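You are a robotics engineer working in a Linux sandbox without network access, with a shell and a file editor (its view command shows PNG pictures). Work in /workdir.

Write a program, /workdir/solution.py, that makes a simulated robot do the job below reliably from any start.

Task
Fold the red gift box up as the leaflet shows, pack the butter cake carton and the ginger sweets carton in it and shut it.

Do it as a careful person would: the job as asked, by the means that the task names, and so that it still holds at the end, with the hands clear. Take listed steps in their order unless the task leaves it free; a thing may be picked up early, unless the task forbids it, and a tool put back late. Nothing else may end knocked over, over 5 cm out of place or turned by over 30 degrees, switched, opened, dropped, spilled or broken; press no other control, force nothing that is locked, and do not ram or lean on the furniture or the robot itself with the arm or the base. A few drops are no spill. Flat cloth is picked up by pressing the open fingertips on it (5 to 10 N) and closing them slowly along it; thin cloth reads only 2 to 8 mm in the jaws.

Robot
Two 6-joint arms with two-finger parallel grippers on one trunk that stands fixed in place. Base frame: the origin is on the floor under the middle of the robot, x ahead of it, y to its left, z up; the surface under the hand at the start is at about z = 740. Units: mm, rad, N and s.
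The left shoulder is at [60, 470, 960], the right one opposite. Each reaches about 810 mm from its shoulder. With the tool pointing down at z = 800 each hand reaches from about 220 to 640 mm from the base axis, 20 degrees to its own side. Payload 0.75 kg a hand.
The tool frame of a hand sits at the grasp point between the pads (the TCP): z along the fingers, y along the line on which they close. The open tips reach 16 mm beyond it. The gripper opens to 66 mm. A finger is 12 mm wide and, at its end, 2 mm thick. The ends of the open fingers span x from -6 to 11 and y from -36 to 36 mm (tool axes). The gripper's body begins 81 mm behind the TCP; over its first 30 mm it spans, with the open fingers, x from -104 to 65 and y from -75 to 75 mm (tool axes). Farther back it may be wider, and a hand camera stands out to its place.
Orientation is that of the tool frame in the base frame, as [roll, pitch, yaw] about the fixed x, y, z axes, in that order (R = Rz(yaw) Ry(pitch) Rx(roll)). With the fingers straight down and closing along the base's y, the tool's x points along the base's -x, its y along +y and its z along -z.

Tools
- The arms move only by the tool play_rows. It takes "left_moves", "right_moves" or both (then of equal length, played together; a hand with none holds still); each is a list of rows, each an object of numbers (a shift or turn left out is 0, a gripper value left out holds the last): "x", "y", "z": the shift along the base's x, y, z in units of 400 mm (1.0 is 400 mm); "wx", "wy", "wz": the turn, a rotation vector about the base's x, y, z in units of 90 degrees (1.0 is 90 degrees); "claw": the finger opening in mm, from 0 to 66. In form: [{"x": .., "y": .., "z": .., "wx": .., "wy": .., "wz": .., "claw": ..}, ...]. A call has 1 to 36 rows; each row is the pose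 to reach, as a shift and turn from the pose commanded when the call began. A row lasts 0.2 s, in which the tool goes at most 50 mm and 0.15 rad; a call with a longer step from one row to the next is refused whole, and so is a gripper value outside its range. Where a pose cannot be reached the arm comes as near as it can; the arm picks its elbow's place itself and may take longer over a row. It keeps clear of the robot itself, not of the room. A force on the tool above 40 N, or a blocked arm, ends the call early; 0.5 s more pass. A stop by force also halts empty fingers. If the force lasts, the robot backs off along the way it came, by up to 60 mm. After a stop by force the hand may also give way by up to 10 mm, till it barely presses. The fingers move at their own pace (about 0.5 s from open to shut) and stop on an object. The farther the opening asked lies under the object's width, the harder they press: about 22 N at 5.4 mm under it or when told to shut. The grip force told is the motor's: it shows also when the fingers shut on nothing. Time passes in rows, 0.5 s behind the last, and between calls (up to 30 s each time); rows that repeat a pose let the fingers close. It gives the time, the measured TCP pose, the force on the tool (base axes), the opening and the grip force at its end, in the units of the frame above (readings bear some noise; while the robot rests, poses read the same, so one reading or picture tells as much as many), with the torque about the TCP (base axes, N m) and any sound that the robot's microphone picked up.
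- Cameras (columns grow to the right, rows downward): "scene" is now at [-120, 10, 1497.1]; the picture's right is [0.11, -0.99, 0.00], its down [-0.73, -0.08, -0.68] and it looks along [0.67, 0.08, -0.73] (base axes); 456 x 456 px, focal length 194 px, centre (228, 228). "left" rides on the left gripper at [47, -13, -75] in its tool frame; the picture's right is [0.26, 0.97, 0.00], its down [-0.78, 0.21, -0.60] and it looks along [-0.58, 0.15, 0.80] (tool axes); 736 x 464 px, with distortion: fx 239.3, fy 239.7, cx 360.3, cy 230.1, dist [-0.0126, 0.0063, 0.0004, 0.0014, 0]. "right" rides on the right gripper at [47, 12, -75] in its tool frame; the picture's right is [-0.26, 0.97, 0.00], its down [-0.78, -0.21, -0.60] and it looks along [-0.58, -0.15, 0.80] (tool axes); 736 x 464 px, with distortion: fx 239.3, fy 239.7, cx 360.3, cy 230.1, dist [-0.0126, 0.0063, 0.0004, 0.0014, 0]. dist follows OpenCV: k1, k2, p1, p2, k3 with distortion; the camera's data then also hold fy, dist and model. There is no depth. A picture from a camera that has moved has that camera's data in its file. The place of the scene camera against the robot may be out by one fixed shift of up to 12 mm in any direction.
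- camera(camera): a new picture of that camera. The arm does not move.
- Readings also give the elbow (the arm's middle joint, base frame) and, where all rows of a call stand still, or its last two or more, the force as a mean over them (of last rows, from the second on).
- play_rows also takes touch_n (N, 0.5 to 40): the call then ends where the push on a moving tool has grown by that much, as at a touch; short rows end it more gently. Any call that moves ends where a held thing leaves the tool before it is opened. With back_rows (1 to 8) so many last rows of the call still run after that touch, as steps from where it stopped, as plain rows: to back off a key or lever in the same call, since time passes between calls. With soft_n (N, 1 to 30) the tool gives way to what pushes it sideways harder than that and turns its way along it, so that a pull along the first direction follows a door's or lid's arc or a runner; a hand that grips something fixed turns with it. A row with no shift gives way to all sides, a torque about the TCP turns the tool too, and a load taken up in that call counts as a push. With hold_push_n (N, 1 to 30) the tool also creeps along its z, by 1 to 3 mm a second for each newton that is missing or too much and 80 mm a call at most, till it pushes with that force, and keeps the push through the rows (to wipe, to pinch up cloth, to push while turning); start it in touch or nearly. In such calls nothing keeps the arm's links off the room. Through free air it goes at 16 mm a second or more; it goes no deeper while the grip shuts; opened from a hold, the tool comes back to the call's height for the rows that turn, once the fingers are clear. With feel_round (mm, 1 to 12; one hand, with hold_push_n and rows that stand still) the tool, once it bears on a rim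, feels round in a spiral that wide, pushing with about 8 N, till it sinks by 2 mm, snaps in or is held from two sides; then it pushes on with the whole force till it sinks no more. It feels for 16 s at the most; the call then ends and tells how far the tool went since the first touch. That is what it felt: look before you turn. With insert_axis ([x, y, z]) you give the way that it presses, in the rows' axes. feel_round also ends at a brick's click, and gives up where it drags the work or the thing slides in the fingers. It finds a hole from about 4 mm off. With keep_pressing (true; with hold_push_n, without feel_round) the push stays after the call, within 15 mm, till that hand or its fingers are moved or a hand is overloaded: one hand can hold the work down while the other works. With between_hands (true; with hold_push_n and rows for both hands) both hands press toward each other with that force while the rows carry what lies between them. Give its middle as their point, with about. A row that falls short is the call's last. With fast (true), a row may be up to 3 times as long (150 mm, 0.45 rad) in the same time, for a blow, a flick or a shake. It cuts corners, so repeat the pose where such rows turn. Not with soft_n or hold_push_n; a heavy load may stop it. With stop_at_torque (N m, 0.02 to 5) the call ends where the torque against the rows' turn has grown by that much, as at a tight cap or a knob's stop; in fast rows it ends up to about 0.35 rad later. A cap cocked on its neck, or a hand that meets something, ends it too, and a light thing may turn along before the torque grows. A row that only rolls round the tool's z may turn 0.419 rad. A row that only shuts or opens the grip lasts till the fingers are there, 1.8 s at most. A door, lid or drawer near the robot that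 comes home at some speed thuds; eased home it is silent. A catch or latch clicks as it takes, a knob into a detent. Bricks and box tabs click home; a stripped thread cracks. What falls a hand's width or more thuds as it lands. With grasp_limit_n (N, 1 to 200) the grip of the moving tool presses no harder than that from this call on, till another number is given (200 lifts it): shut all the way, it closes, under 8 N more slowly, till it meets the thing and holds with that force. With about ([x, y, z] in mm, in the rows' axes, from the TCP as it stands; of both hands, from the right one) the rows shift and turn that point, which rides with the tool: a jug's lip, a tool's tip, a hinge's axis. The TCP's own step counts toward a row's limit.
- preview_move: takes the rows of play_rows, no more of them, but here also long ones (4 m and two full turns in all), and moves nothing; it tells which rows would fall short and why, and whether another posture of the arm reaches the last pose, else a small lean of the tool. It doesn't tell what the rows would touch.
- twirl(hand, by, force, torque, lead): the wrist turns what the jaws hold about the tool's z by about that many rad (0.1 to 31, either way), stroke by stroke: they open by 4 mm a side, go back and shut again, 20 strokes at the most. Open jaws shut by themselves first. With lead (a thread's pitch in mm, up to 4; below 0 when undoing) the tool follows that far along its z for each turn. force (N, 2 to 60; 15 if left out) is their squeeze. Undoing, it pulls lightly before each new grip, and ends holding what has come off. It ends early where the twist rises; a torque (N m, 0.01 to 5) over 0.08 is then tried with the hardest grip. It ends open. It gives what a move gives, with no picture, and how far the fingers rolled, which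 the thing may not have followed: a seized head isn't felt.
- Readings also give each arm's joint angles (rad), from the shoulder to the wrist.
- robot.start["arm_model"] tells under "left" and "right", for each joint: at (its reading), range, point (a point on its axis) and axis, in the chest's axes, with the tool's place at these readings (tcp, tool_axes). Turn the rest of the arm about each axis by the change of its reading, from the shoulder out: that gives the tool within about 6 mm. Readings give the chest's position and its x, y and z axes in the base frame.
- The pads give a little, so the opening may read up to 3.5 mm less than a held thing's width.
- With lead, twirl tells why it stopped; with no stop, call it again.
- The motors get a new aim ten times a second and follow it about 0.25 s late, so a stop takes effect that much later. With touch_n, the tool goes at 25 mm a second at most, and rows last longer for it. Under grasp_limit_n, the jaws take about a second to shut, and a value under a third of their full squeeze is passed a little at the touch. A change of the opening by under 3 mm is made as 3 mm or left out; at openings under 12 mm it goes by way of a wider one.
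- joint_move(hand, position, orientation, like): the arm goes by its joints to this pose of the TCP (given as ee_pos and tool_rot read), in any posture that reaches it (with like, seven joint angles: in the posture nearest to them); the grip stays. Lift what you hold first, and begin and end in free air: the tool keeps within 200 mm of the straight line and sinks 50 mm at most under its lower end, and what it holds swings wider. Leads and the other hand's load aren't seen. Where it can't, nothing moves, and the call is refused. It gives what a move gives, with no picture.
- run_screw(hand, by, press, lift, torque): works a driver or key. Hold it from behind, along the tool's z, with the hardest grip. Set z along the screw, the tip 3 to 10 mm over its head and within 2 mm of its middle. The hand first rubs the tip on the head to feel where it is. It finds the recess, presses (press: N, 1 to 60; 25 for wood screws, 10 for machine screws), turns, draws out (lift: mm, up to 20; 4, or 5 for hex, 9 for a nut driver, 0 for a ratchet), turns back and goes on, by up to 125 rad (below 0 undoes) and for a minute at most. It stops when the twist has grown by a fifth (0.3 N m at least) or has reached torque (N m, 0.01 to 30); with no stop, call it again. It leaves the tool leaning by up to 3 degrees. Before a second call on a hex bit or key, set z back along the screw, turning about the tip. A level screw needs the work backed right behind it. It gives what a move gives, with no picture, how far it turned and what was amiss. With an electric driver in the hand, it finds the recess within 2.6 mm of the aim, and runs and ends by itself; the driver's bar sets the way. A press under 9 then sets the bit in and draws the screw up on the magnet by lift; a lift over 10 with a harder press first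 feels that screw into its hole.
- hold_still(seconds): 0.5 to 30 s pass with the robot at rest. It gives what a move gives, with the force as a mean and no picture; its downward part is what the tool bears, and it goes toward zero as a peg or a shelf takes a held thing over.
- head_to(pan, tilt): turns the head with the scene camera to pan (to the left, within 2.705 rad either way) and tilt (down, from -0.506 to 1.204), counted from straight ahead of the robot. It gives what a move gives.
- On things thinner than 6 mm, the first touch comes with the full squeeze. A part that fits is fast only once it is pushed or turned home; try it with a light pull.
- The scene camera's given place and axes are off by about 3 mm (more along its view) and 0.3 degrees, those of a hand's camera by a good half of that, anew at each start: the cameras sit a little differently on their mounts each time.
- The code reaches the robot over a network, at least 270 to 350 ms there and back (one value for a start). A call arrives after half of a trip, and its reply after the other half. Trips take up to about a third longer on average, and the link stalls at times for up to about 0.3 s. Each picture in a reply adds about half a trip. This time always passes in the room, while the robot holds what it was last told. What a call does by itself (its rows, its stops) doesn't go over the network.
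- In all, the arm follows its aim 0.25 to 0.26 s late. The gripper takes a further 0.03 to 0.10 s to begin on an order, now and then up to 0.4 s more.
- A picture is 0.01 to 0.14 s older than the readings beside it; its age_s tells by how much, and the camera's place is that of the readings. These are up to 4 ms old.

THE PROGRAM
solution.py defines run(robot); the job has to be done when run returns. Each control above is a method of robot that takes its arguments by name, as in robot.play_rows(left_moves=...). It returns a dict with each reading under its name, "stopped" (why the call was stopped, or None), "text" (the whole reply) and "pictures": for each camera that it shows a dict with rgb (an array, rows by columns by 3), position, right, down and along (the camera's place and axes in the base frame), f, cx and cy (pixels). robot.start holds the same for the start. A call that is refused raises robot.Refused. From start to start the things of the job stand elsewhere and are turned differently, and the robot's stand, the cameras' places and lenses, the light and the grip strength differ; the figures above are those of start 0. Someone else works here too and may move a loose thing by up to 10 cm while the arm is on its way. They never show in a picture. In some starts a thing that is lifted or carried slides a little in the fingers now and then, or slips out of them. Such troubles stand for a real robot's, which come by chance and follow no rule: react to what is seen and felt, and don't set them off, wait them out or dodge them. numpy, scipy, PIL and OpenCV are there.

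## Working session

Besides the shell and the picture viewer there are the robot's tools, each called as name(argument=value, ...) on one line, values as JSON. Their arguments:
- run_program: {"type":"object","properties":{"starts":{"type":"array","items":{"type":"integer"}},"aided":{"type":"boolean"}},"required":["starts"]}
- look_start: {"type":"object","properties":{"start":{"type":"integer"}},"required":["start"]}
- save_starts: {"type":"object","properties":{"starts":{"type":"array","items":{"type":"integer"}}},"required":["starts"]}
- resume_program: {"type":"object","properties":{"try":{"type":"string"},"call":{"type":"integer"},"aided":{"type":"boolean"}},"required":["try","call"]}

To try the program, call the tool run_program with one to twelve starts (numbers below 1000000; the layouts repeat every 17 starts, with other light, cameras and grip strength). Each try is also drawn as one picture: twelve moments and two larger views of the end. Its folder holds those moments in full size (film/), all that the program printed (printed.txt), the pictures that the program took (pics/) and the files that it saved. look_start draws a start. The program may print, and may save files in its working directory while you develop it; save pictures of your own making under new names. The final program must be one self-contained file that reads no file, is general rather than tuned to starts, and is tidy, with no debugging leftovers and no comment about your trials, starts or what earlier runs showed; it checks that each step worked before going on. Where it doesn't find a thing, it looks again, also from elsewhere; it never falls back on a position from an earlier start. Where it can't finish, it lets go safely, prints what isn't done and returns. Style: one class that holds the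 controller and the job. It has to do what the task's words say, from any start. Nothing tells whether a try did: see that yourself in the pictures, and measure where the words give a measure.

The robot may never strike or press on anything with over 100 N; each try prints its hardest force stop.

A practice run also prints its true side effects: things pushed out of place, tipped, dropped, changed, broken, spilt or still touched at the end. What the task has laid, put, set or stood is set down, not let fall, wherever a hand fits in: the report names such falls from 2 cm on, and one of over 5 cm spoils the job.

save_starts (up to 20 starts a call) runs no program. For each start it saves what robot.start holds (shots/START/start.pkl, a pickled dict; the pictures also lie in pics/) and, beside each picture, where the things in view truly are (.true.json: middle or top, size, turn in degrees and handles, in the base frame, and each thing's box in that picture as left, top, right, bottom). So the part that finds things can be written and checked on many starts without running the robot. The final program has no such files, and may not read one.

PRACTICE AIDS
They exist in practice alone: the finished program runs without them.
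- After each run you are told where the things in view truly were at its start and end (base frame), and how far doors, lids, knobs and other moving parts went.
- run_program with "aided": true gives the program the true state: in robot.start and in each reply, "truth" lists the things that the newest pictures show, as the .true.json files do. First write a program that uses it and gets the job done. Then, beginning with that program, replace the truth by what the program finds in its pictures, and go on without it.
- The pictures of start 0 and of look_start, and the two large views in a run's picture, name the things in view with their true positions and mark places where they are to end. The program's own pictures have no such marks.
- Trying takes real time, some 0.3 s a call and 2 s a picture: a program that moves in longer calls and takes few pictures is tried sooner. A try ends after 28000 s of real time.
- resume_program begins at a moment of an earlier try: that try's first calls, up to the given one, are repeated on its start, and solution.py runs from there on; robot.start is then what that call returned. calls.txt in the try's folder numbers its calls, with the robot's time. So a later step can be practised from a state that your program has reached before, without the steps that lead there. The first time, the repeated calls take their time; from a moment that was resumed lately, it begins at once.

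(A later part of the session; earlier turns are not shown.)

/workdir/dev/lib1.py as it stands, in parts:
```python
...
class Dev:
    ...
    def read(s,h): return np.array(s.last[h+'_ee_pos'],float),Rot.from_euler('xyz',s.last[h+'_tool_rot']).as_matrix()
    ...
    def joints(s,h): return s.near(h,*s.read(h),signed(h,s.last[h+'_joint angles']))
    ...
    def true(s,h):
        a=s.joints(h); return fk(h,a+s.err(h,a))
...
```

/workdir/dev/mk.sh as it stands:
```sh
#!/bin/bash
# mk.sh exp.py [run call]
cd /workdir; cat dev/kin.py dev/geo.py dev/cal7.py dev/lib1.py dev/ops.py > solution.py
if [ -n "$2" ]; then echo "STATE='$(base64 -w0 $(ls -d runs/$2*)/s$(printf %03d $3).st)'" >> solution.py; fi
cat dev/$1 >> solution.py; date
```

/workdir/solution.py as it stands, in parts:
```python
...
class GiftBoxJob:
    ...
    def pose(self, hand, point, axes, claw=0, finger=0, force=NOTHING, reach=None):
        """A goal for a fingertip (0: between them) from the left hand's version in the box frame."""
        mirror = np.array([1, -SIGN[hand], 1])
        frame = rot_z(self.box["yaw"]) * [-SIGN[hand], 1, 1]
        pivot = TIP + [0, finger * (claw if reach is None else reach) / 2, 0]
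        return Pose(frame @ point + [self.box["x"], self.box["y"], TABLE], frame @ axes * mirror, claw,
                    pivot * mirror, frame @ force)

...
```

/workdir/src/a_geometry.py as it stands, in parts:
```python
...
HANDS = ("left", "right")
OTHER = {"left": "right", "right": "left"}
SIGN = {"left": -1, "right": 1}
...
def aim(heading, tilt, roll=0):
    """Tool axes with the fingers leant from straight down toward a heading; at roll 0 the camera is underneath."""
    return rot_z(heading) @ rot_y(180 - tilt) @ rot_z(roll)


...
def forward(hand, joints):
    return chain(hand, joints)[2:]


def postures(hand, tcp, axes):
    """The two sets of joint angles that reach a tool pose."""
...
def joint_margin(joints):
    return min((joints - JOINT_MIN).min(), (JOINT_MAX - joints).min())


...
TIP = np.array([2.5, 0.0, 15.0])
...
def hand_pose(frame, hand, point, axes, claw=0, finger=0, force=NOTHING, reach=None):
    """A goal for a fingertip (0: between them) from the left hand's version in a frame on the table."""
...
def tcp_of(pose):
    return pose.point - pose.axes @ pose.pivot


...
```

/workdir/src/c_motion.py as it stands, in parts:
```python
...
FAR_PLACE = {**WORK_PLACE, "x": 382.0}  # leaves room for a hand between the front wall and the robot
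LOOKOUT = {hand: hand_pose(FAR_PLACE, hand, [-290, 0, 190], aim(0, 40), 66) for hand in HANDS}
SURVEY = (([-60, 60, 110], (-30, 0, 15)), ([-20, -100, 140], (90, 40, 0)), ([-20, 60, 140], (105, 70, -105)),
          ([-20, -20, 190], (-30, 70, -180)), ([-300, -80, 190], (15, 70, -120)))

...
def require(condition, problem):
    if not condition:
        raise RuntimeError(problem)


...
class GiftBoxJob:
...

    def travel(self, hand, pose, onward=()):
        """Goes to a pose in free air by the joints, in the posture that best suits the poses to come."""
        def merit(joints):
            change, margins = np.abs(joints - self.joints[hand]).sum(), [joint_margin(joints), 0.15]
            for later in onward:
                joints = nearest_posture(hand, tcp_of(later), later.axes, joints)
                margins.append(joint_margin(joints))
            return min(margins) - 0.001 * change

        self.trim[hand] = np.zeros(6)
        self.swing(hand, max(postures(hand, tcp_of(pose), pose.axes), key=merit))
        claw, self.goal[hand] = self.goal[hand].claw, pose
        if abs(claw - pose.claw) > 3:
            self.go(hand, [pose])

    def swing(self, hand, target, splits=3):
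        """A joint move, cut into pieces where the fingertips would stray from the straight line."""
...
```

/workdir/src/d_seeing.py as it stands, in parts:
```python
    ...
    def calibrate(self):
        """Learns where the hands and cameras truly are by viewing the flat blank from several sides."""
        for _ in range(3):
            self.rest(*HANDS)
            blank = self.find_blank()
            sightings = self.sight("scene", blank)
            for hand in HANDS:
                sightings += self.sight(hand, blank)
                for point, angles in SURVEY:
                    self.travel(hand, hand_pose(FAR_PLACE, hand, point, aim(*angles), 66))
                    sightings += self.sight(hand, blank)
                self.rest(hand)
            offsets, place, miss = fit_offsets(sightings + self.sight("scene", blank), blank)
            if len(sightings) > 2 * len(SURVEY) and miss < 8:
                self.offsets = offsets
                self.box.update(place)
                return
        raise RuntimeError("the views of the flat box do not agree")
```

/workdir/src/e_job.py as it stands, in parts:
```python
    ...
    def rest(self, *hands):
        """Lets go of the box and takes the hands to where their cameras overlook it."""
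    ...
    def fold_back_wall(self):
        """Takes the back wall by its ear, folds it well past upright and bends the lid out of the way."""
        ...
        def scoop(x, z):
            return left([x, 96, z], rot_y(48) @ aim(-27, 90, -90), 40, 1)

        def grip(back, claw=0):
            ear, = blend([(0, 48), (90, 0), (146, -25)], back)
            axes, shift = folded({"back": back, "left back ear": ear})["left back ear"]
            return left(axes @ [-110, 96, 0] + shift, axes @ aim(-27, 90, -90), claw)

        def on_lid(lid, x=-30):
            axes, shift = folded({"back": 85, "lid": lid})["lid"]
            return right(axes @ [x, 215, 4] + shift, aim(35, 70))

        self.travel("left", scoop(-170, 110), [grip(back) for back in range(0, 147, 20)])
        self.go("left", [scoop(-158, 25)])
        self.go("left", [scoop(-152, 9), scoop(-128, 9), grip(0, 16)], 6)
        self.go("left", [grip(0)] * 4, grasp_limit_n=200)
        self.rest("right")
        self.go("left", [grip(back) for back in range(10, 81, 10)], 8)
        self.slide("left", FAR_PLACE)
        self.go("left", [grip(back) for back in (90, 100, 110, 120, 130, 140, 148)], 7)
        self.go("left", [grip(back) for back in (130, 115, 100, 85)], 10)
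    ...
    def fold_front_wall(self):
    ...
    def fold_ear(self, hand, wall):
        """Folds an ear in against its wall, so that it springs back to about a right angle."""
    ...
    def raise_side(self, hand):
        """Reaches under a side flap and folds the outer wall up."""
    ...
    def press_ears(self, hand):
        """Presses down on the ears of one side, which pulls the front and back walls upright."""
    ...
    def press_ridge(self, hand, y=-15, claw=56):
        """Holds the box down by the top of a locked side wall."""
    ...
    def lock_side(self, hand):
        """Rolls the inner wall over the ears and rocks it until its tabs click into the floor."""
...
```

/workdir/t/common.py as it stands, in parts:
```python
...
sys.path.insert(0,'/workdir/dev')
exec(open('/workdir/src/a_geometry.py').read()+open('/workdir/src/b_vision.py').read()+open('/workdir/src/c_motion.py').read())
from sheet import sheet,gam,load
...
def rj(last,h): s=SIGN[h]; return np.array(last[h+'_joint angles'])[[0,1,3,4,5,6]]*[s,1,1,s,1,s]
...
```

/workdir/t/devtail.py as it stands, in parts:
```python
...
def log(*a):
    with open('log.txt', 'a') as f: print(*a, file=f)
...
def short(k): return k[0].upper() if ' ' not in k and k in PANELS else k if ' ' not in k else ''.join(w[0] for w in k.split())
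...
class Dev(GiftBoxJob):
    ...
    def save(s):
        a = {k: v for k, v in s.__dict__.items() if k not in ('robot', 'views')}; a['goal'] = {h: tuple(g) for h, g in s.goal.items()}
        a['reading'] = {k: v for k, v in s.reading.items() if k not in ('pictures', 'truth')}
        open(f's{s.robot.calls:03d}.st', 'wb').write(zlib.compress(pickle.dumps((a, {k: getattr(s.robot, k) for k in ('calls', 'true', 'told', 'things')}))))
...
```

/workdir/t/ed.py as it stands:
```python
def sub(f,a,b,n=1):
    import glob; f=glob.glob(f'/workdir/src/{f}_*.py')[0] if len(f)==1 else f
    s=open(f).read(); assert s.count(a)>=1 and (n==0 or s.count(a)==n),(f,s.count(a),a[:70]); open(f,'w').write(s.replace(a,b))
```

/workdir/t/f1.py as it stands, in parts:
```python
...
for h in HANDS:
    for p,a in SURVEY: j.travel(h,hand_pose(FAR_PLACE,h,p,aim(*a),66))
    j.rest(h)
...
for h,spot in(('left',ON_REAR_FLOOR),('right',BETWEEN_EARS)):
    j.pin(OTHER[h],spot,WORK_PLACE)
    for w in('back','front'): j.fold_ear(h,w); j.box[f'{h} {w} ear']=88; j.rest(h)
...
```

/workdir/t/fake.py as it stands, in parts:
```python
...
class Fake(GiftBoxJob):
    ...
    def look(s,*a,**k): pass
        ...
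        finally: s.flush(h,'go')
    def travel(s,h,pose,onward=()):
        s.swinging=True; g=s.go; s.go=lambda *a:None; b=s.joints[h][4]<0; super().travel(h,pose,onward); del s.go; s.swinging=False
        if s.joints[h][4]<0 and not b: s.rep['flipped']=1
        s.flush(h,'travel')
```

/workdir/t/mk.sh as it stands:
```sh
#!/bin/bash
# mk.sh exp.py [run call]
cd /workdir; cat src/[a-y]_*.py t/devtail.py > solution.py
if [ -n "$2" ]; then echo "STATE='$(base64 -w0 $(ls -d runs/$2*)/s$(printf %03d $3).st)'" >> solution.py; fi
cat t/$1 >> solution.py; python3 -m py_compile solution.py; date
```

```bash
cd /workdir/t; python3 - <<'E'
from ed import sub
sub('c','return min(margins) - 0.001 * change','return min(margins) + 0.01 * np.sign(joints[4])')
sub('c','change, margins = np.abs(joints - self.joints[hand]).sum(), [joint_margin(joints), 0.15]','margins = [joint_margin(joints), 0.15]')
sub('e','aim(-27, 90, -90)','aim(-24, 90, -90)',2); sub('e','[x, 96, z]','[x, 98, z]'); sub('e','[-110, 96, 0]','[-110, 98, 0]'); sub('e','scoop(-170, 110)','scoop(-158, 90)')
sub('/workdir/t/f1.py',"j.pin(OTHER[h],spot,WORK_PLACE)","j.pin(OTHER[h],spot,FAR_PLACE)")
open('devtail.py','a').write('''    def look(s, *moved):
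        for n in ('scene', *filter(s.resting, HANDS)): s.robot.camera(camera=n)
        s.box.update({k: float(v) for k, v in s.robot.true.items() if k != 'tilt'}); s.save()
''')
E
python3 f1.py | grep -v lock_side | cut -c1-200
cat > x2.py <<'E'
def run(robot):
    j=Dev(robot); r=j.robot
    def T(w): log('==',w,r.calls,round(j.reading['time']),{short(k):round(v) for k,v in r.true.items() if abs(v)>2})
    def flick(h,n,e,f,need=14):
        for i in range(3):
            j.flick(h,n,e,f*(1+.2*i)); j.rest(h); j.look(); T('flick '+n)
            if j.box[n]>=need: return
        raise RuntimeError('no lift')
    try:
        j.calibrate(); log('cal',[round(j.box[k]-r.true[k],1) for k in('x','y','yaw')],j.offsets); j.save(); T('cal')
        N={**WORK_PLACE,'x':295.}
        j.pin('left' if j.box['y']>0 else 'right',ON_MIDDLE,N); T('drag')
        j.pin('right',ON_BACK_WALL,N); flick('left','left back ear',(-141.8,80),6)
        j.fold_back_wall(); j.rest('left'); j.look(); T('back')
        j.pin('right',ON_REAR_FLOOR,FAR_PLACE); flick('left','front',(-40,-119.5),10); j.fold_front_wall(); j.rest('left'); j.look(); T('front')
        require(min(j.box['front'],j.box['back'])>55,'walls')
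        for h,spot in(('left',ON_REAR_FLOOR),('right',BETWEEN_EARS)):
            for w in('back','front'): j.pin(OTHER[h],spot,FAR_PLACE); j.fold_ear(h,w); j.rest(h); j.look(); T('ear')
        for h in HANDS[::-1]:
            j.pin(OTHER[h],BETWEEN_EARS,WORK_PLACE); flick(h,h+' inner',(-223.4,0),10); j.raise_side(h); j.rest(h); j.look(); T('side')
        j.rest(*HANDS); j.look(); j.press_ears('right'); j.look(); T('press'); j.lock_side('left'); j.rest(*HANDS); j.look(); T('lock')
        require(j.box['left outer']>80,'lock')
        j.press_ridge('left'); j.look(); j.lock_side('right'); j.rest(*HANDS); j.look(); T('lock')
    except RuntimeError as e: log('FAIL',e)
E
./mk.sh x2.py
```

```text
fold_back_wall +16 l travel margin6=4 d405/leaflet=-4 flipped=1
fold_back_wall +17 l go d405/leaflet=-4
fold_back_wall +18 l go d405/leaflet=-4
fold_back_wall +19 l go d405/leaflet=-4
fold_back_wall +25 r travel flipped=1
flick +13 l travel flipped=1
fold_ear +11 l go rail/leaflet=-11
fold_ear +12 l go rail/leaflet=-1
fold_ear +11 l go rail/platform=9
fold_ear +11 r go rail/leaflet=-11
fold_ear +12 r go rail/leaflet=-1
fold_ear +11 r go rail/platform=9
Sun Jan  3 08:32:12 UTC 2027Traceback (most recent call last):
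  File "/workdir/t/f1.py", line 15, in <module>
    j.rest(*HANDS); j.press_ears('right'); U(front=88,back=88); j.lock_side('left'); U(left_outer=90,left_top=90,left_inner=90); j.rest(*HANDS)
                                                                ~~~~~~~~~~~^^^^^^^^
  File "<string>", line 948, in lock_side
  File "/workdir/t/fake.py", line 63, in go
    try: super().go(h,poses,pace,**o)
         ~~~~~~~~~~^^^^^^^^^^^^^^^^^^
  File "<string>", line 605, in go
RuntimeError: the left hand cannot reach
```

```bash
cd /workdir/t; python3 - <<'E'
from ed import sub
import re
s=open('/workdir/src/c_motion.py').read()
a=s.index('    def travel(self'); b=s.index('        claw, self.goal[hand] = self.goal[hand].claw')
s=s[:a]+'''    def travel(self, hand, pose, flipped=False):
        """Goes to a pose in free air by the joints, with the wrist bent the usual way or flipped."""
        self.trim[hand] = np.zeros(6)
        self.swing(hand, postures(hand, tcp_of(pose), pose.axes)[flipped])
'''+s[b:]
s=s.replace('''SURVEY = (([-60, 60, 110], (-30, 0, 15)), ([-20, -100, 140], (90, 40, 0)), ([-20, 60, 140], (105, 70, -105)),
          ([-20, -20, 190], (-30, 70, -180)), ([-300, -80, 190], (15, 70, -120)))''','''SURVEY = (([-60, 60, 110], aim(-30, 0, 15), False), ([-20, -100, 140], aim(90, 40), False),
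          ([-20, 60, 140], aim(105, 70, -105), False), ([-20, -20, 190], aim(-30, 70, -180), False),
          ([-300, -80, 190], aim(15, 70, -120), False))''')
open('/workdir/src/c_motion.py','w').write(s)
sub('d','for point, angles in SURVEY','for point, axes, flipped in SURVEY'); sub('d','aim(*angles), 66))','axes, 66), flipped)')
s=open('/workdir/src/e_job.py').read()
s=re.sub(r'(self\.travel\(.*\)), \[(at|grip|iron)\(.*\]\)\n',r'\1)\n',s).replace('scoop(-158, 90))','scoop(-158, 90), flipped=True)')
open('/workdir/src/e_job.py','w').write(s)
for f in('fake.py','devtail.py'): sub('/workdir/t/'+f,'onward=()','flipped=False'); sub('/workdir/t/'+f,'onward','flipped')
sub('/workdir/t/f1.py','for p,a in SURVEY: j.travel(h,hand_pose(FAR_PLACE,h,p,aim(*a),66))','for p,a,f in SURVEY: j.travel(h,hand_pose(FAR_PLACE,h,p,a,66),f); print(np.degrees(j.joints[h]))')
E
grep -n "travel" ../src/e_job.py | cut -c1-140; python3 f1.py | grep -v "lock_side.*inner" | cut -c1-200
```

```text
11:                self.travel(hand, LOOKOUT[hand])
25:            self.travel(hand, at(115))
57:        self.travel(hand, at(start, shift=9 * outward + 115 * UP))
81:        self.travel("left", scoop(-158, 90), flipped=True)
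90:        self.travel("right", on_lid(25, -120))
112:        self.travel("left", at(start, shift=[0, -10, 110]))
128:        self.travel(hand, at(0, 10, shift=[-45, -30 if wall == "back" else 0, 60]))
142:        self.travel(hand, at(0, 0, 75, shift=80 * UP))
155:        self.travel(hand, at(125, 66))
168:        self.travel(hand, at(-120, 120, 60))
191:        self.travel(hand, pose([-230, 0, 130], aim(0, 50), 40))
[-47.  49.  51.  -0.  81.  88.]
[ -79.   29.   91.   46.   61. -103.]
[-70.  52.  68.  75.  76. 139.]
[-34.  38.  83. -75.  76. -61.]
[  8.  -3. 153. -86.  69.  28.]
[ 47.  49.  51.   0.  81. -88.]
[ 79.  29.  91. -46.  61. 103.]
[  70.   52.   68.  -75.   76. -139.]
[34. 38. 83. 75. 76. 61.]
[ -8.  -3. 153.  86.  69. -28.]
fold_back_wall +16 l travel margin6=4 d405/leaflet=-4 flipped=1
fold_back_wall +17 l go d405/leaflet=-4
fold_back_wall +18 l go d405/leaflet=-4
fold_back_wall +19 l go d405/leaflet=-4
fold_back_wall +26 r go margin6=2
fold_back_wall +27 r go margin6=4
flick +14 l go margin6=5
flick +15 l go margin6=5
fold_ear +11 l go rail/leaflet=-11
fold_ear +12 l go rail/leaflet=-1
fold_ear +11 l go rail/platform=9
fold_ear +11 r go rail/leaflet=-11
fold_ear +12 r go rail/leaflet=-1
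fold_ear +11 r go rail/platform=9
<module> +14 r go shift rest rail/right wing=1
540.8000000000001
```

```bash
cd /workdir/t; python3 - <<'E'
from ed import sub
sub('e','aim(35, 70))','aim(35, 65, -20))')
sub('/workdir/t/x2.py',"""for w in('back','front'): j.pin(OTHER[h],spot,FAR_PLACE)""","""for w in('back','front')[::SIGN[h]]: j.pin(OTHER[h],spot,FAR_PLACE if w=='front' else WORK_PLACE)""")
E
python3 f1.py | grep "back_wall" | cut -c1-200; ./mk.sh x2.py
```

```text
fold_back_wall +16 l travel margin6=4 d405/leaflet=-4 flipped=1
fold_back_wall +17 l go d405/leaflet=-4
fold_back_wall +18 l go d405/leaflet=-4
fold_back_wall +19 l go d405/leaflet=-4
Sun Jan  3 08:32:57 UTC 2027
```

run_program(starts=[0,1,5,14], aided=true)

```text
start 0: the program ran to its end; ended at 217 s after 127 calls; force stops 0; side effects: month box is still touched; picture: runs/066_start0/film.png
truly, at the start (base frame, mm): red gift box middle [357.0, -31.0, 741.0], turned -112.0 degrees; butter cake carton middle [430.0, 350.0, 750.0], turned -140.0 degrees; red gift box inside top [361.0, -33.0, 743.0], turned -112.0 degrees; ginger sweets carton middle [431.0, -326.0, 749.0], turned 28.0 degrees; red gift box left front ear middle [319.0, 108.0, 741.0], turned to -0.0 degrees (shut 90.0, open 0.0); red gift box left outer wall middle [403.0, 85.0, 741.0], turned to -0.0 degrees (shut 90.0, open 0.0); red gift box left wall top middle [416.0, 118.0, 741.0], turned to 0.0 degrees (shut 90.0, open 0.0); red gift box left inner wall middle [428.0, 149.0, 741.0], turned to 0.0 degrees (shut 90.0, open 0.0); red gift box front wall middle [275.0, 1.0, 741.0], turned to 0.0 degrees (shut 90.0, open 0.0); red gift box right outer wall middle [311.0, -147.0, 741.0], turned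 to -0.0 degrees (shut 90.0, open 0.0); red gift box right wall top middle [298.0, -180.0, 741.0], turned to 0.0 degrees (shut 90.0, open 0.0); red gift box right back ear middle [395.0, -170.0, 741.0], turned to 0.0 degrees (shut 90.0, open 0.0); red gift box right inner wall middle [285.0, -212.0, 741.0], turned to 0.0 degrees (shut 90.0, open 0.0); red gift box left back ear middle [480.0, 44.0, 741.0], turned to 0.0 degrees (shut 90.0, open 0.0); red gift box right front ear middle [234.0, -106.0, 741.0], turned to -0.0 degrees (shut 90.0, open 0.0); red gift box back wall middle [439.0, -64.0, 741.0], turned to -0.0 degrees (shut 90.0, open 0.0)
truly, at the end (base frame, mm): red gift box middle [390.0, -10.0, 741.0], turned -77.0 degrees; butter cake carton middle [430.0, 350.0, 750.0], turned -140.0 degrees; red gift box inside top [394.0, -9.0, 743.0], turned -77.0 degrees; ginger sweets carton middle [431.0, -326.0, 749.0], turned 28.0 degrees; red gift box right outer wall middle [418.0, -132.0, 742.0], turned to 0.0 degrees (shut 90.0, open 0.0); red gift box right back ear middle [484.0, -107.0, 769.0], turned to -1.1 degrees (shut 90.0, open 0.0); red gift box back wall middle [459.0, 5.0, 770.0], turned to 64.9 degrees (shut 90.0, open 0.0); red gift box right wall top middle [426.0, -166.0, 742.0], turned to 0.0 degrees (shut 90.0, open 0.0); red gift box right front ear middle [332.0, -142.0, 742.0], turned to 0.0 degrees (shut 90.0, open 0.0); red gift box front wall middle [305.0, -30.0, 742.0], turned to 1.0 degrees (shut 90.0, open 0.0); red gift box right lid wing middle [518.0, -89.0, 848.0], turned to 0.0 degrees (shut 90.0, open 0.0); red gift box right inner wall middle [434.0, -199.0, 742.0], turned to -0.0 degrees (shut 90.0, open 0.0); red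 gift box lid middle [495.0, 14.0, 848.0], turned to -0.7 degrees (shut 90.0, open 0.0); red gift box left front ear middle [280.0, 83.0, 743.0], turned to 1.2 degrees (shut 90.0, open 0.0); red gift box left back ear middle [434.0, 118.0, 768.0], turned to -4.1 degrees (shut 90.0, open 0.0); red gift box left outer wall middle [363.0, 112.0, 742.0], turned to 0.1 degrees (shut 90.0, open 0.0)
truly, parts that move: red gift box left front ear turns from 90 (shut) to 0 (open) degrees: -0 at the start, -0 to 1.9 on the way, 1.2 at the end; red gift box left outer wall turns from 90 (shut) to 0 (open) degrees: -0 at the start, -0 to 2.7 on the way, 0.1 at the end; red gift box left wall top turns from 90 (shut) to 0 (open) degrees: 0 at the start, 0 to 1.7 on the way, 1 at the end; red gift box left inner wall turns from 90 (shut) to 0 (open) degrees: 0 at the start, 0 to 0 on the way, 0 at the end; red gift box front wall turns from 90 (shut) to 0 (open) degrees: 0 at the start, 0 to 1.2 on the way, 1 at the end; red gift box right outer wall turns from 90 (shut) to 0 (open) degrees: -0 at the start, -0 to 0.1 on the way, 0 at the end; red gift box right wall top turns from 90 (shut) to 0 (open) degrees: 0 at the start, 0 to 0 on the way, 0 at the end; red gift box right back ear turns from 90 (shut) to 0 (open) degrees: 0 at the start, -1.1 to 0.1 on the way, -1.1 at the end

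start 1: the program ran to its end; ended at 217 s after 124 calls; force stops 0; side effects: month box is still touched; picture: runs/066_start1/film.png
truly, at the start (base frame, mm): red gift box middle [352.0, 19.0, 741.0], turned -60.0 degrees; butter cake carton middle [434.0, 337.0, 750.0], turned -26.0 degrees; red gift box inside top [355.0, 21.0, 743.0], turned -60.0 degrees; ginger sweets carton middle [429.0, -320.0, 749.0], turned 123.0 degrees; red gift box right front ear middle [335.0, -124.0, 741.0], turned to -0.0 degrees (shut 90.0, open 0.0); red gift box right outer wall middle [415.0, -89.0, 741.0], turned to -0.0 degrees (shut 90.0, open 0.0); red gift box right wall top middle [432.0, -119.0, 741.0], turned to 0.0 degrees (shut 90.0, open 0.0); red gift box front wall middle [276.0, -25.0, 741.0], turned to 0.0 degrees (shut 90.0, open 0.0); red gift box right inner wall middle [450.0, -148.0, 741.0], turned to 0.0 degrees (shut 90.0, open 0.0); red gift box left outer wall middle [289.0, 127.0, 741.0], turned to -0.0 degrees (shut 90.0, open 0.0); red gift box left back ear middle [369.0, 162.0, 741.0], turned to 0.0 degrees (shut 90.0, open 0.0); red gift box left wall top middle [271.0, 157.0, 741.0], turned to 0.0 degrees (shut 90.0, open 0.0); red gift box left inner wall middle [254.0, 187.0, 741.0], turned to 0.0 degrees (shut 90.0, open 0.0); red gift box right back ear middle [485.0, -36.0, 741.0], turned to 0.0 degrees (shut 90.0, open 0.0); red gift box back wall middle [428.0, 64.0, 741.0], turned to -0.0 degrees (shut 90.0, open 0.0); red gift box left front ear middle [219.0, 75.0, 741.0], turned to -0.0 degrees (shut 90.0, open 0.0)
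truly, at the end (base frame, mm): red gift box middle [388.0, -10.0, 741.0], turned -76.0 degrees; butter cake carton middle [434.0, 337.0, 750.0], turned -26.0 degrees; red gift box inside top [392.0, -9.0, 743.0], turned -76.0 degrees; ginger sweets carton middle [429.0, -320.0, 749.0], turned 123.0 degrees; red gift box right outer wall middle [419.0, -131.0, 742.0], turned to 0.0 degrees (shut 90.0, open 0.0); red gift box back wall middle [456.0, 8.0, 770.0], turned to 65.0 degrees (shut 90.0, open 0.0); red gift box right back ear middle [484.0, -104.0, 769.0], turned to -1.1 degrees (shut 90.0, open 0.0); red gift box right wall top middle [427.0, -164.0, 742.0], turned to -0.0 degrees (shut 90.0, open 0.0); red gift box front wall middle [303.0, -31.0, 742.0], turned to 1.0 degrees (shut 90.0, open 0.0); red gift box right front ear middle [332.0, -142.0, 742.0], turned to 0.5 degrees (shut 90.0, open 0.0); red gift box right lid wing middle [517.0, -85.0, 849.0], turned to 0.0 degrees (shut 90.0, open 0.0); red gift box lid middle [491.0, 17.0, 848.0], turned to -0.3 degrees (shut 90.0, open 0.0); red gift box right inner wall middle [436.0, -198.0, 742.0], turned to -0.0 degrees (shut 90.0, open 0.0); red gift box left front ear middle [275.0, 80.0, 743.0], turned to 1.2 degrees (shut 90.0, open 0.0); red gift box left back ear middle [428.0, 119.0, 768.0], turned to -3.3 degrees (shut 90.0, open 0.0); red gift box left outer wall middle [357.0, 111.0, 742.0], turned to 0.0 degrees (shut 90.0, open 0.0)
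truly, parts that move: red gift box right front ear turns from 90 (shut) to 0 (open) degrees: -0 at the start, -0 to 0.5 on the way, 0.5 at the end; red gift box right outer wall turns from 90 (shut) to 0 (open) degrees: -0 at the start, -0 to 0.5 on the way, 0 at the end; red gift box right wall top turns from 90 (shut) to 0 (open) degrees: 0 at the start, 0 to 0 on the way, -0 at the end; red gift box front wall turns from 90 (shut) to 0 (open) degrees: 0 at the start, 0 to 2.2 on the way, 1 at the end; red gift box right inner wall turns from 90 (shut) to 0 (open) degrees: 0 at the start, 0 to 0 on the way, -0 at the end; red gift box left outer wall turns from 90 (shut) to 0 (open) degrees: -0 at the start, -0 to 2.2 on the way, 0 at the end; red gift box left back ear turns from 90 (shut) to 0 (open) degrees: 0 at the start, -23.1 to 55.1 on the way, -3.3 at the end; red gift box left wall top turns from 90 (shut) to 0 (open) degrees: 0 at the start, 0 to 0.5 on the way, 0.4 at the end

start 5: the program ran to its end; ended at 206 s after 127 calls; force stops 0; side effects: month box is still touched; picture: runs/066_start5/film.png
truly, at the start (base frame, mm): red gift box middle [288.0, -14.0, 741.0], turned -106.0 degrees; butter cake carton middle [342.0, 309.0, 750.0], turned 174.0 degrees; red gift box inside top [292.0, -15.0, 743.0], turned -106.0 degrees; ginger sweets carton middle [324.0, -329.0, 749.0], turned 7.0 degrees; red gift box right back ear middle [340.0, -148.0, 741.0], turned to 0.0 degrees (shut 90.0, open 0.0); red gift box right outer wall middle [254.0, -134.0, 741.0], turned to -0.0 degrees (shut 90.0, open 0.0); red gift box right wall top middle [244.0, -167.0, 741.0], turned to 0.0 degrees (shut 90.0, open 0.0); red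 gift box left wall top middle [332.0, 140.0, 741.0], turned to 0.0 degrees (shut 90.0, open 0.0); red gift box left inner wall middle [342.0, 173.0, 741.0], turned to 0.0 degrees (shut 90.0, open 0.0); red gift box left outer wall middle [323.0, 106.0, 741.0], turned to -0.0 degrees (shut 90.0, open 0.0); red gift box right lid wing middle [427.0, -163.0, 741.0], turned to 0.0 degrees (shut 90.0, open 0.0); red gift box back wall middle [373.0, -38.0, 741.0], turned to -0.0 degrees (shut 90.0, open 0.0); red gift box right inner wall middle [235.0, -200.0, 741.0], turned to 0.0 degrees (shut 90.0, open 0.0); red gift box left front ear middle [237.0, 121.0, 741.0], turned to -0.0 degrees (shut 90.0, open 0.0); red gift box left back ear middle [403.0, 73.0, 741.0], turned to 0.0 degrees (shut 90.0, open 0.0); red gift box lid middle [456.0, -62.0, 741.0], turned to -0.0 degrees (shut 90.0, open 0.0)
truly, at the end (base frame, mm): red gift box middle [390.0, -10.0, 741.0], turned -78.0 degrees; butter cake carton middle [342.0, 309.0, 750.0], turned 174.0 degrees; red gift box inside top [394.0, -9.0, 743.0], turned -78.0 degrees; ginger sweets carton middle [324.0, -329.0, 749.0], turned 7.0 degrees; red gift box right outer wall middle [416.0, -133.0, 742.0], turned to 0.0 degrees (shut 90.0, open 0.0); red gift box back wall middle [458.0, 4.0, 770.0], turned to 65.0 degrees (shut 90.0, open 0.0); red gift box right back ear middle [482.0, -109.0, 769.0], turned to -1.1 degrees (shut 90.0, open 0.0); red gift box right wall top middle [423.0, -167.0, 742.0], turned to -0.0 degrees (shut 90.0, open 0.0); red gift box right front ear middle [329.0, -141.0, 742.0], turned to 0.0 degrees (shut 90.0, open 0.0); red gift box front wall middle [304.0, -28.0, 742.0], turned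 to 0.0 degrees (shut 90.0, open 0.0); red gift box right lid wing middle [516.0, -91.0, 849.0], turned to 0.1 degrees (shut 90.0, open 0.0); red gift box lid middle [495.0, 12.0, 848.0], turned to -0.5 degrees (shut 90.0, open 0.0); red gift box right inner wall middle [430.0, -200.0, 742.0], turned to -0.0 degrees (shut 90.0, open 0.0); red gift box left front ear middle [282.0, 85.0, 742.0], turned to 1.1 degrees (shut 90.0, open 0.0); red gift box left back ear middle [436.0, 117.0, 768.0], turned to -3.4 degrees (shut 90.0, open 0.0); red gift box left outer wall middle [364.0, 112.0, 742.0], turned to 0.0 degrees (shut 90.0, open 0.0)
truly, parts that move: red gift box right back ear turns from 90 (shut) to 0 (open) degrees: 0 at the start, -1.1 to 0.1 on the way, -1.1 at the end; red gift box right outer wall turns from 90 (shut) to 0 (open) degrees: -0 at the start, -0.1 to -0 on the way, 0 at the end; red gift box right wall top turns from 90 (shut) to 0 (open) degrees: 0 at the start, 0 to 0 on the way, -0 at the end; red gift box left wall top turns from 90 (shut) to 0 (open) degrees: 0 at the start, 0 to 1.3 on the way, 1 at the end; red gift box left inner wall turns from 90 (shut) to 0 (open) degrees: 0 at the start, 0 to 0 on the way, -0 at the end; red gift box left outer wall turns from 90 (shut) to 0 (open) degrees: -0 at the start, -0 to 2.6 on the way, 0 at the end; red gift box right lid wing turns from 90 (shut) to 0 (open) degrees: 0 at the start, 0 to 0.1 on the way, 0.1 at the end; red gift box back wall turns from 90 (shut) to 0 (open) degrees: -0 at the start, -0 to 141.8 on the way, 65 at the end

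start 14: the program ran to its end; ended at 217 s after 124 calls; force stops 0; side effects: month box is still touched; picture: runs/066_start14/film.png
truly, at the start (base frame, mm): red gift box middle [326.0, -22.0, 741.0], turned -64.0 degrees; butter cake carton middle [391.0, 305.0, 750.0], turned 162.0 degrees; red gift box inside top [329.0, -20.0, 743.0], turned -64.0 degrees; ginger sweets carton middle [339.0, -379.0, 749.0], turned 154.0 degrees; red gift box left back ear middle [352.0, 120.0, 741.0], turned to 0.0 degrees (shut 90.0, open 0.0); red gift box left outer wall middle [270.0, 90.0, 741.0], turned to -0.0 degrees (shut 90.0, open 0.0); red gift box left wall top middle [255.0, 122.0, 741.0], turned to 0.0 degrees (shut 90.0, open 0.0); red gift box left inner wall middle [240.0, 152.0, 741.0], turned to 0.0 degrees (shut 90.0, open 0.0); red gift box left lid wing middle [436.0, 150.0, 741.0], turned to 0.0 degrees (shut 90.0, open 0.0); red gift box back wall middle [405.0, 18.0, 741.0], turned to -0.0 degrees (shut 90.0, open 0.0); red gift box left front ear middle [197.0, 43.0, 741.0], turned to -0.0 degrees (shut 90.0, open 0.0); red gift box lid middle [482.0, 56.0, 741.0], turned to -0.0 degrees (shut 90.0, open 0.0); red gift box front wall middle [247.0, -61.0, 741.0], turned to 0.0 degrees (shut 90.0, open 0.0); red gift box tuck flap middle [556.0, 93.0, 741.0], turned to -0.0 degrees (shut 90.0, open 0.0); red gift box right back ear middle [454.0, -86.0, 741.0], turned to 0.0 degrees (shut 90.0, open 0.0); red gift box right front ear middle [299.0, -163.0, 741.0], turned to -0.0 degrees (shut 90.0, open 0.0)
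truly, at the end (base frame, mm): red gift box middle [388.0, -11.0, 741.0], turned -76.0 degrees; butter cake carton middle [391.0, 305.0, 750.0], turned 162.0 degrees; red gift box inside top [392.0, -10.0, 743.0], turned -76.0 degrees; ginger sweets carton middle [339.0, -379.0, 749.0], turned 154.0 degrees; red gift box right outer wall middle [418.0, -132.0, 742.0], turned to 0.1 degrees (shut 90.0, open 0.0); red gift box back wall middle [457.0, 6.0, 770.0], turned to 64.2 degrees (shut 90.0, open 0.0); red gift box right back ear middle [484.0, -106.0, 768.0], turned to -1.1 degrees (shut 90.0, open 0.0); red gift box right wall top middle [427.0, -166.0, 742.0], turned to -0.0 degrees (shut 90.0, open 0.0); red gift box front wall middle [303.0, -32.0, 742.0], turned to 0.9 degrees (shut 90.0, open 0.0); red gift box right front ear middle [332.0, -143.0, 742.0], turned to 0.4 degrees (shut 90.0, open 0.0); red gift box right lid wing middle [519.0, -87.0, 848.0], turned to 0.0 degrees (shut 90.0, open 0.0); red gift box lid middle [493.0, 15.0, 848.0], turned to -0.3 degrees (shut 90.0, open 0.0); red gift box right inner wall middle [435.0, -199.0, 742.0], turned to -0.0 degrees (shut 90.0, open 0.0); red gift box left front ear middle [277.0, 80.0, 743.0], turned to 1.2 degrees (shut 90.0, open 0.0); red gift box left back ear middle [430.0, 118.0, 768.0], turned to -3.7 degrees (shut 90.0, open 0.0); red gift box left outer wall middle [358.0, 110.0, 742.0], turned to 0.0 degrees (shut 90.0, open 0.0)
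truly, parts that move: red gift box left back ear turns from 90 (shut) to 0 (open) degrees: 0 at the start, -23.2 to 62.1 on the way, -3.7 at the end; red gift box left outer wall turns from 90 (shut) to 0 (open) degrees: -0 at the start, -0 to 2.2 on the way, 0 at the end; red gift box left wall top turns from 90 (shut) to 0 (open) degrees: 0 at the start, 0 to 0.5 on the way, 0.5 at the end; red gift box left inner wall turns from 90 (shut) to 0 (open) degrees: 0 at the start, 0 to 0.3 on the way, 0.3 at the end; red gift box left lid wing turns from 90 (shut) to 0 (open) degrees: 0 at the start, 0 to 0 on the way, 0 at the end; red gift box back wall turns from 90 (shut) to 0 (open) degrees: -0 at the start, -0 to 141.6 on the way, 64.2 at the end; red gift box left front ear turns from 90 (shut) to 0 (open) degrees: -0 at the start, -0 to 1.7 on the way, 1.2 at the end; red gift box lid turns from 90 (shut) to 0 (open) degrees: -0 at the start, -0.4 to -0 on the way, -0.3 at the end
```

```bash
cd /workdir; cut -c1-150 runs/066_start0/log.txt | grep -v "^ " | head -70; for s in 1 5 14; do grep -h "^cal\|FAIL\|!!\|REFUSED\|== flick" runs/066_start$s/log.txt | cut -c1-110; done
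```

```text
1 rest TRAVEL left x=357 y=-31 yaw=-112
cal [np.float64(-3.0), np.float64(2.4), np.float64(0.5)] {'left': array([-0.5, -0.2,  0.5,  1.9,  0.4,  1.7, -1.9, -0.5,  1. ,  0. , -0.2,  0. ]), 'ri
== cal 40 64 {'x': 357, 'y': -31, 'yaw': -112}
43 travel R 0,10,116 e0,0,-2 F-18,-3,-1 c56 | 
46 pin R -2,11,17 e-2,1,0 F3,1,4 c56 | 
47 pin R -3,10,4 e-3,0,1 F-7,-2,25 c55 | 
50 slide R -7,19,4 e-7,9,1 F3,7,7 c55 | x=304 y=-6 yaw=-105
== drag 52 79 {'x': 304, 'y': -6, 'yaw': -105}
53 rest R 6,-2,108 e0,-1,-7 F-2,0,-7 c56 | x=302
56 travel R -253,149,192 e1,0,2 F0,0,1 c66 | 
58 travel R -45,79,117 e0,-1,-1 F-7,-2,1 c56 | 
61 pin R -45,79,16 e0,-1,-1 F4,1,3 c56 | 
62 pin R -46,78,4 e-1,-2,1 F-1,0,24 c55 | 
65 slide R -50,82,4 e-5,2,1 F-17,-8,26 c54 | x=306 y=10
69 flick L -150,78,10 e1,-2,-2 F1,2,4 c66 | 
70 flick L -143,80,1 e-2,0,1 F-12,-8,8 c66 | 
71 flick L -113,80,50 e4,0,4 F-7,-6,3 c66 | lbe=66
72 flick L -145,80,65 e-3,0,-5 F8,11,-5 c66 | lbe=31
73 flick L -145,82,108 e-3,2,-3 F0,0,-7 c66 | 
== flick left back ear 76 117 {'lbe': 31, 'x': 306, 'y': 11, 'yaw': -104}
85 travel L -157,98,88 e1,0,-2 F-3,-17,1 c40 | y=12
86 fold_back_wall L -157,100,26 e1,2,1 F-1,-1,3 c40 | 
87 fold_back_wall L -103,97,14 e0,-1,-2 F-5,-14,5 c16 | lbe=38
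88 fold_back_wall L -104,98,14 e0,0,-2 F-7,-17,6 c2 | lbe=49
89 rest R -38,78,110 e0,-2,-5 F-1,0,-7 c56 | 
91 travel R -274,148,192 e0,1,2 F1,1,1 c66 | y=10
92 fold_back_wall L -109,61,44 e1,-1,1 F1,3,5 c2 | B=76 lbe=6
93 slide L -108,58,44 e2,-4,1 F2,3,1 c2 | x=373 y=1 yaw=-93
94 fold_back_wall L -107,26,34 e1,1,4 F3,7,-4 c3 | B=140 lbe=-21 x=378
95 fold_back_wall L -111,62,45 e-1,3,2 F-2,-7,7 c2 | B=86 lfe=2 lbe=2 lo=3 lt=2 x=388 y=-3 yaw=-90 tilt=4
98 travel R -120,26,152 e0,0,0 F-6,-6,2 c0 | 
99 fold_back_wall R -30,113,145 e0,-1,0 F-8,-9,4 c0 | B=84 L=-2 lbe=-14 x=417 y=-14 yaw=-72 tilt=2
100 fold_back_wall R -149,39,158 e1,-2,1 F7,8,-6 c0 | 
103 travel R -290,0,193 e0,0,3 F1,0,0 c66 | 
104 fold_back_wall L -111,64,42 e-2,1,0 F-3,-6,4 c30 | B=69 lbe=-4 lo=1 tilt=0
105 fold_back_wall L -190,62,110 e0,-1,-2 F3,8,-7 c30 | 
110 travel L -290,1,191 e0,1,1 F0,-9,0 c66 | 
== back 113 194 {'B': 69, 'lbe': -4, 'x': 417, 'y': -14, 'yaw': -72}
116 travel R -53,26,117 e-1,0,-1 F-1,-2,2 c56 | 
119 pin R -52,24,16 e0,-2,-1 F2,4,3 c56 | 
120 pin R -53,25,4 e-1,-1,1 F0,2,24 c56 | 
123 slide R -60,37,4 e-8,11,1 F9,15,12 c55 | B=65 L=-1 x=391 y=-10 yaw=-77
127 flick L -40,-96,122 e0,0,0 F-14,-2,0 c66 | 
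FAIL the left hand cannot reach
cal [np.float64(1.2), np.float64(-0.6), np.float64(0.0)] {'left': array([-0.8, -0.2,  0.3,  1. , -1.5, -1.9,  
== flick left back ear 77 120 {'lbe': 25, 'x': 294, 'y': -10, 'yaw': -79}
FAIL the left hand cannot reach
cal [np.float64(-3.5), np.float64(0.0), np.float64(0.4)] {'left': array([ 0. , -0.1, -0.1, -0.2,  1.7,  4. , -
== flick left back ear 76 111 {'lbe': 24, 'x': 301, 'y': 14, 'yaw': -105}
FAIL the left hand cannot reach
cal [np.float64(0.9), np.float64(1.0), np.float64(0.1)] {'left': array([-0.8,  0.2,  0.1,  2. , -1.1,  0.4,  2
== flick left back ear 77 120 {'lbe': 29, 'x': 295, 'y': -15, 'yaw': -76}
FAIL the left hand cannot reach
```

```bash
cd /workdir/t
cat >> common.py <<'E'
import zlib
def st(run,n): return pickle.loads(zlib.decompress(open(glob.glob(f'/workdir/runs/{run}*')[0]+f'/s{n:03d}.st','rb').read()))
E
python3 - <<'E'
from common import *
np.set_printoptions(precision=2)
for run in('066_start0','066_start1/','066_start5','066_start14'):
    for l in open(glob.glob(f'../runs/{run}')[0]+'/log.txt'):
        w=l.split()
        if len(w)>3 and w[1] in('pin','slide') and w[3].endswith((',4',',3',',2',',5')):
            a,b=pickle.loads(zlib.decompress(open(f'../runs/{run}/s{int(w[0]):03d}.st','rb').read())); h='left' if w[2]=='L' else 'right'
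            p,R=forward(h,rj(a['reading'],h)+np.radians(a['offsets'][h][:6])); print(run[9:],*w[:3],np.array([(p+R@(TIP+[0,s*28,0]))[2]-743 for s in(1,-1)]),np.array(a['reading'][h+'_torque'])@R,l.split('|')[1].strip())
E
```

```text
0 47 pin R [0.82 0.53] [ 0.29 -0.15 -0.01] 
0 50 slide R [0.95 0.75] [ 0.09 -0.11  0.15] x=304 y=-6 yaw=-105
0 62 pin R [1.52 1.27] [ 0.39 -0.24  0.01] 
0 65 slide R [0.92 0.4 ] [ 0.42 -0.16 -0.03] x=306 y=10
0 120 pin R [1.04 0.89] [ 0.55 -0.14 -0.07] 
0 123 slide R [0.98 0.86] [ 0.26 -0.13  0.13] B=65 L=-1 x=391 y=-10 yaw=-77
1/ 47 pin L [0.33 0.61] [-0.49 -0.09  0.  ] 
1/ 50 slide L [1.03 1.27] [-0.08 -0.01 -0.26] x=310 y=6 yaw=-71
1/ 63 pin R [1.56 1.65] [ 0.56 -0.27 -0.  ] 
1/ 66 slide R [2.   2.03] [-0.02 -0.2  -0.05] x=294 y=-9 yaw=-79
1/ 117 pin R [1.   0.87] [ 0.68 -0.45 -0.06] 
1/ 120 slide R [1.53 1.3 ] [ 0.11 -0.2   0.15] B=65 x=388 y=-10 yaw=-76
5 47 pin R [1.48 1.34] [ 0.41 -0.22 -0.13] 
5 50 slide R [1.26 0.67] [ 0.59  0.1  -0.11] x=290 y=-5
5 62 pin R [0.58 0.4 ] [ 0.41 -0.07 -0.07] 
5 65 slide R [0.78 0.53] [ 0.7   0.14 -0.14] x=300 y=13 yaw=-104
5 120 pin R [0.4  0.33] [ 0.49 -0.36 -0.22] 
5 123 slide R [ 0.23 -0.07] [ 0.2  -0.09  0.11] B=65 x=390 y=-10 yaw=-78
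14 47 pin R [0.83 0.71] [ 0.63  0.11 -0.1 ] 
14 50 slide R [2.24 1.47] [ 0.54  0.06 -0.01] x=320 y=-7
14 63 pin R [0.32 0.2 ] [0.73 0.05 0.03] 
14 66 slide R [1.69 1.61] [-0.02 -0.18 -0.1 ] x=295 y=-14 yaw=-76
14 117 pin R [0.6  0.58] [ 0.69 -0.39 -0.1 ] 
14 120 slide R [1.2  0.96] [ 0.23 -0.21  0.12] B=64 x=389 y=-11 yaw=-76
```

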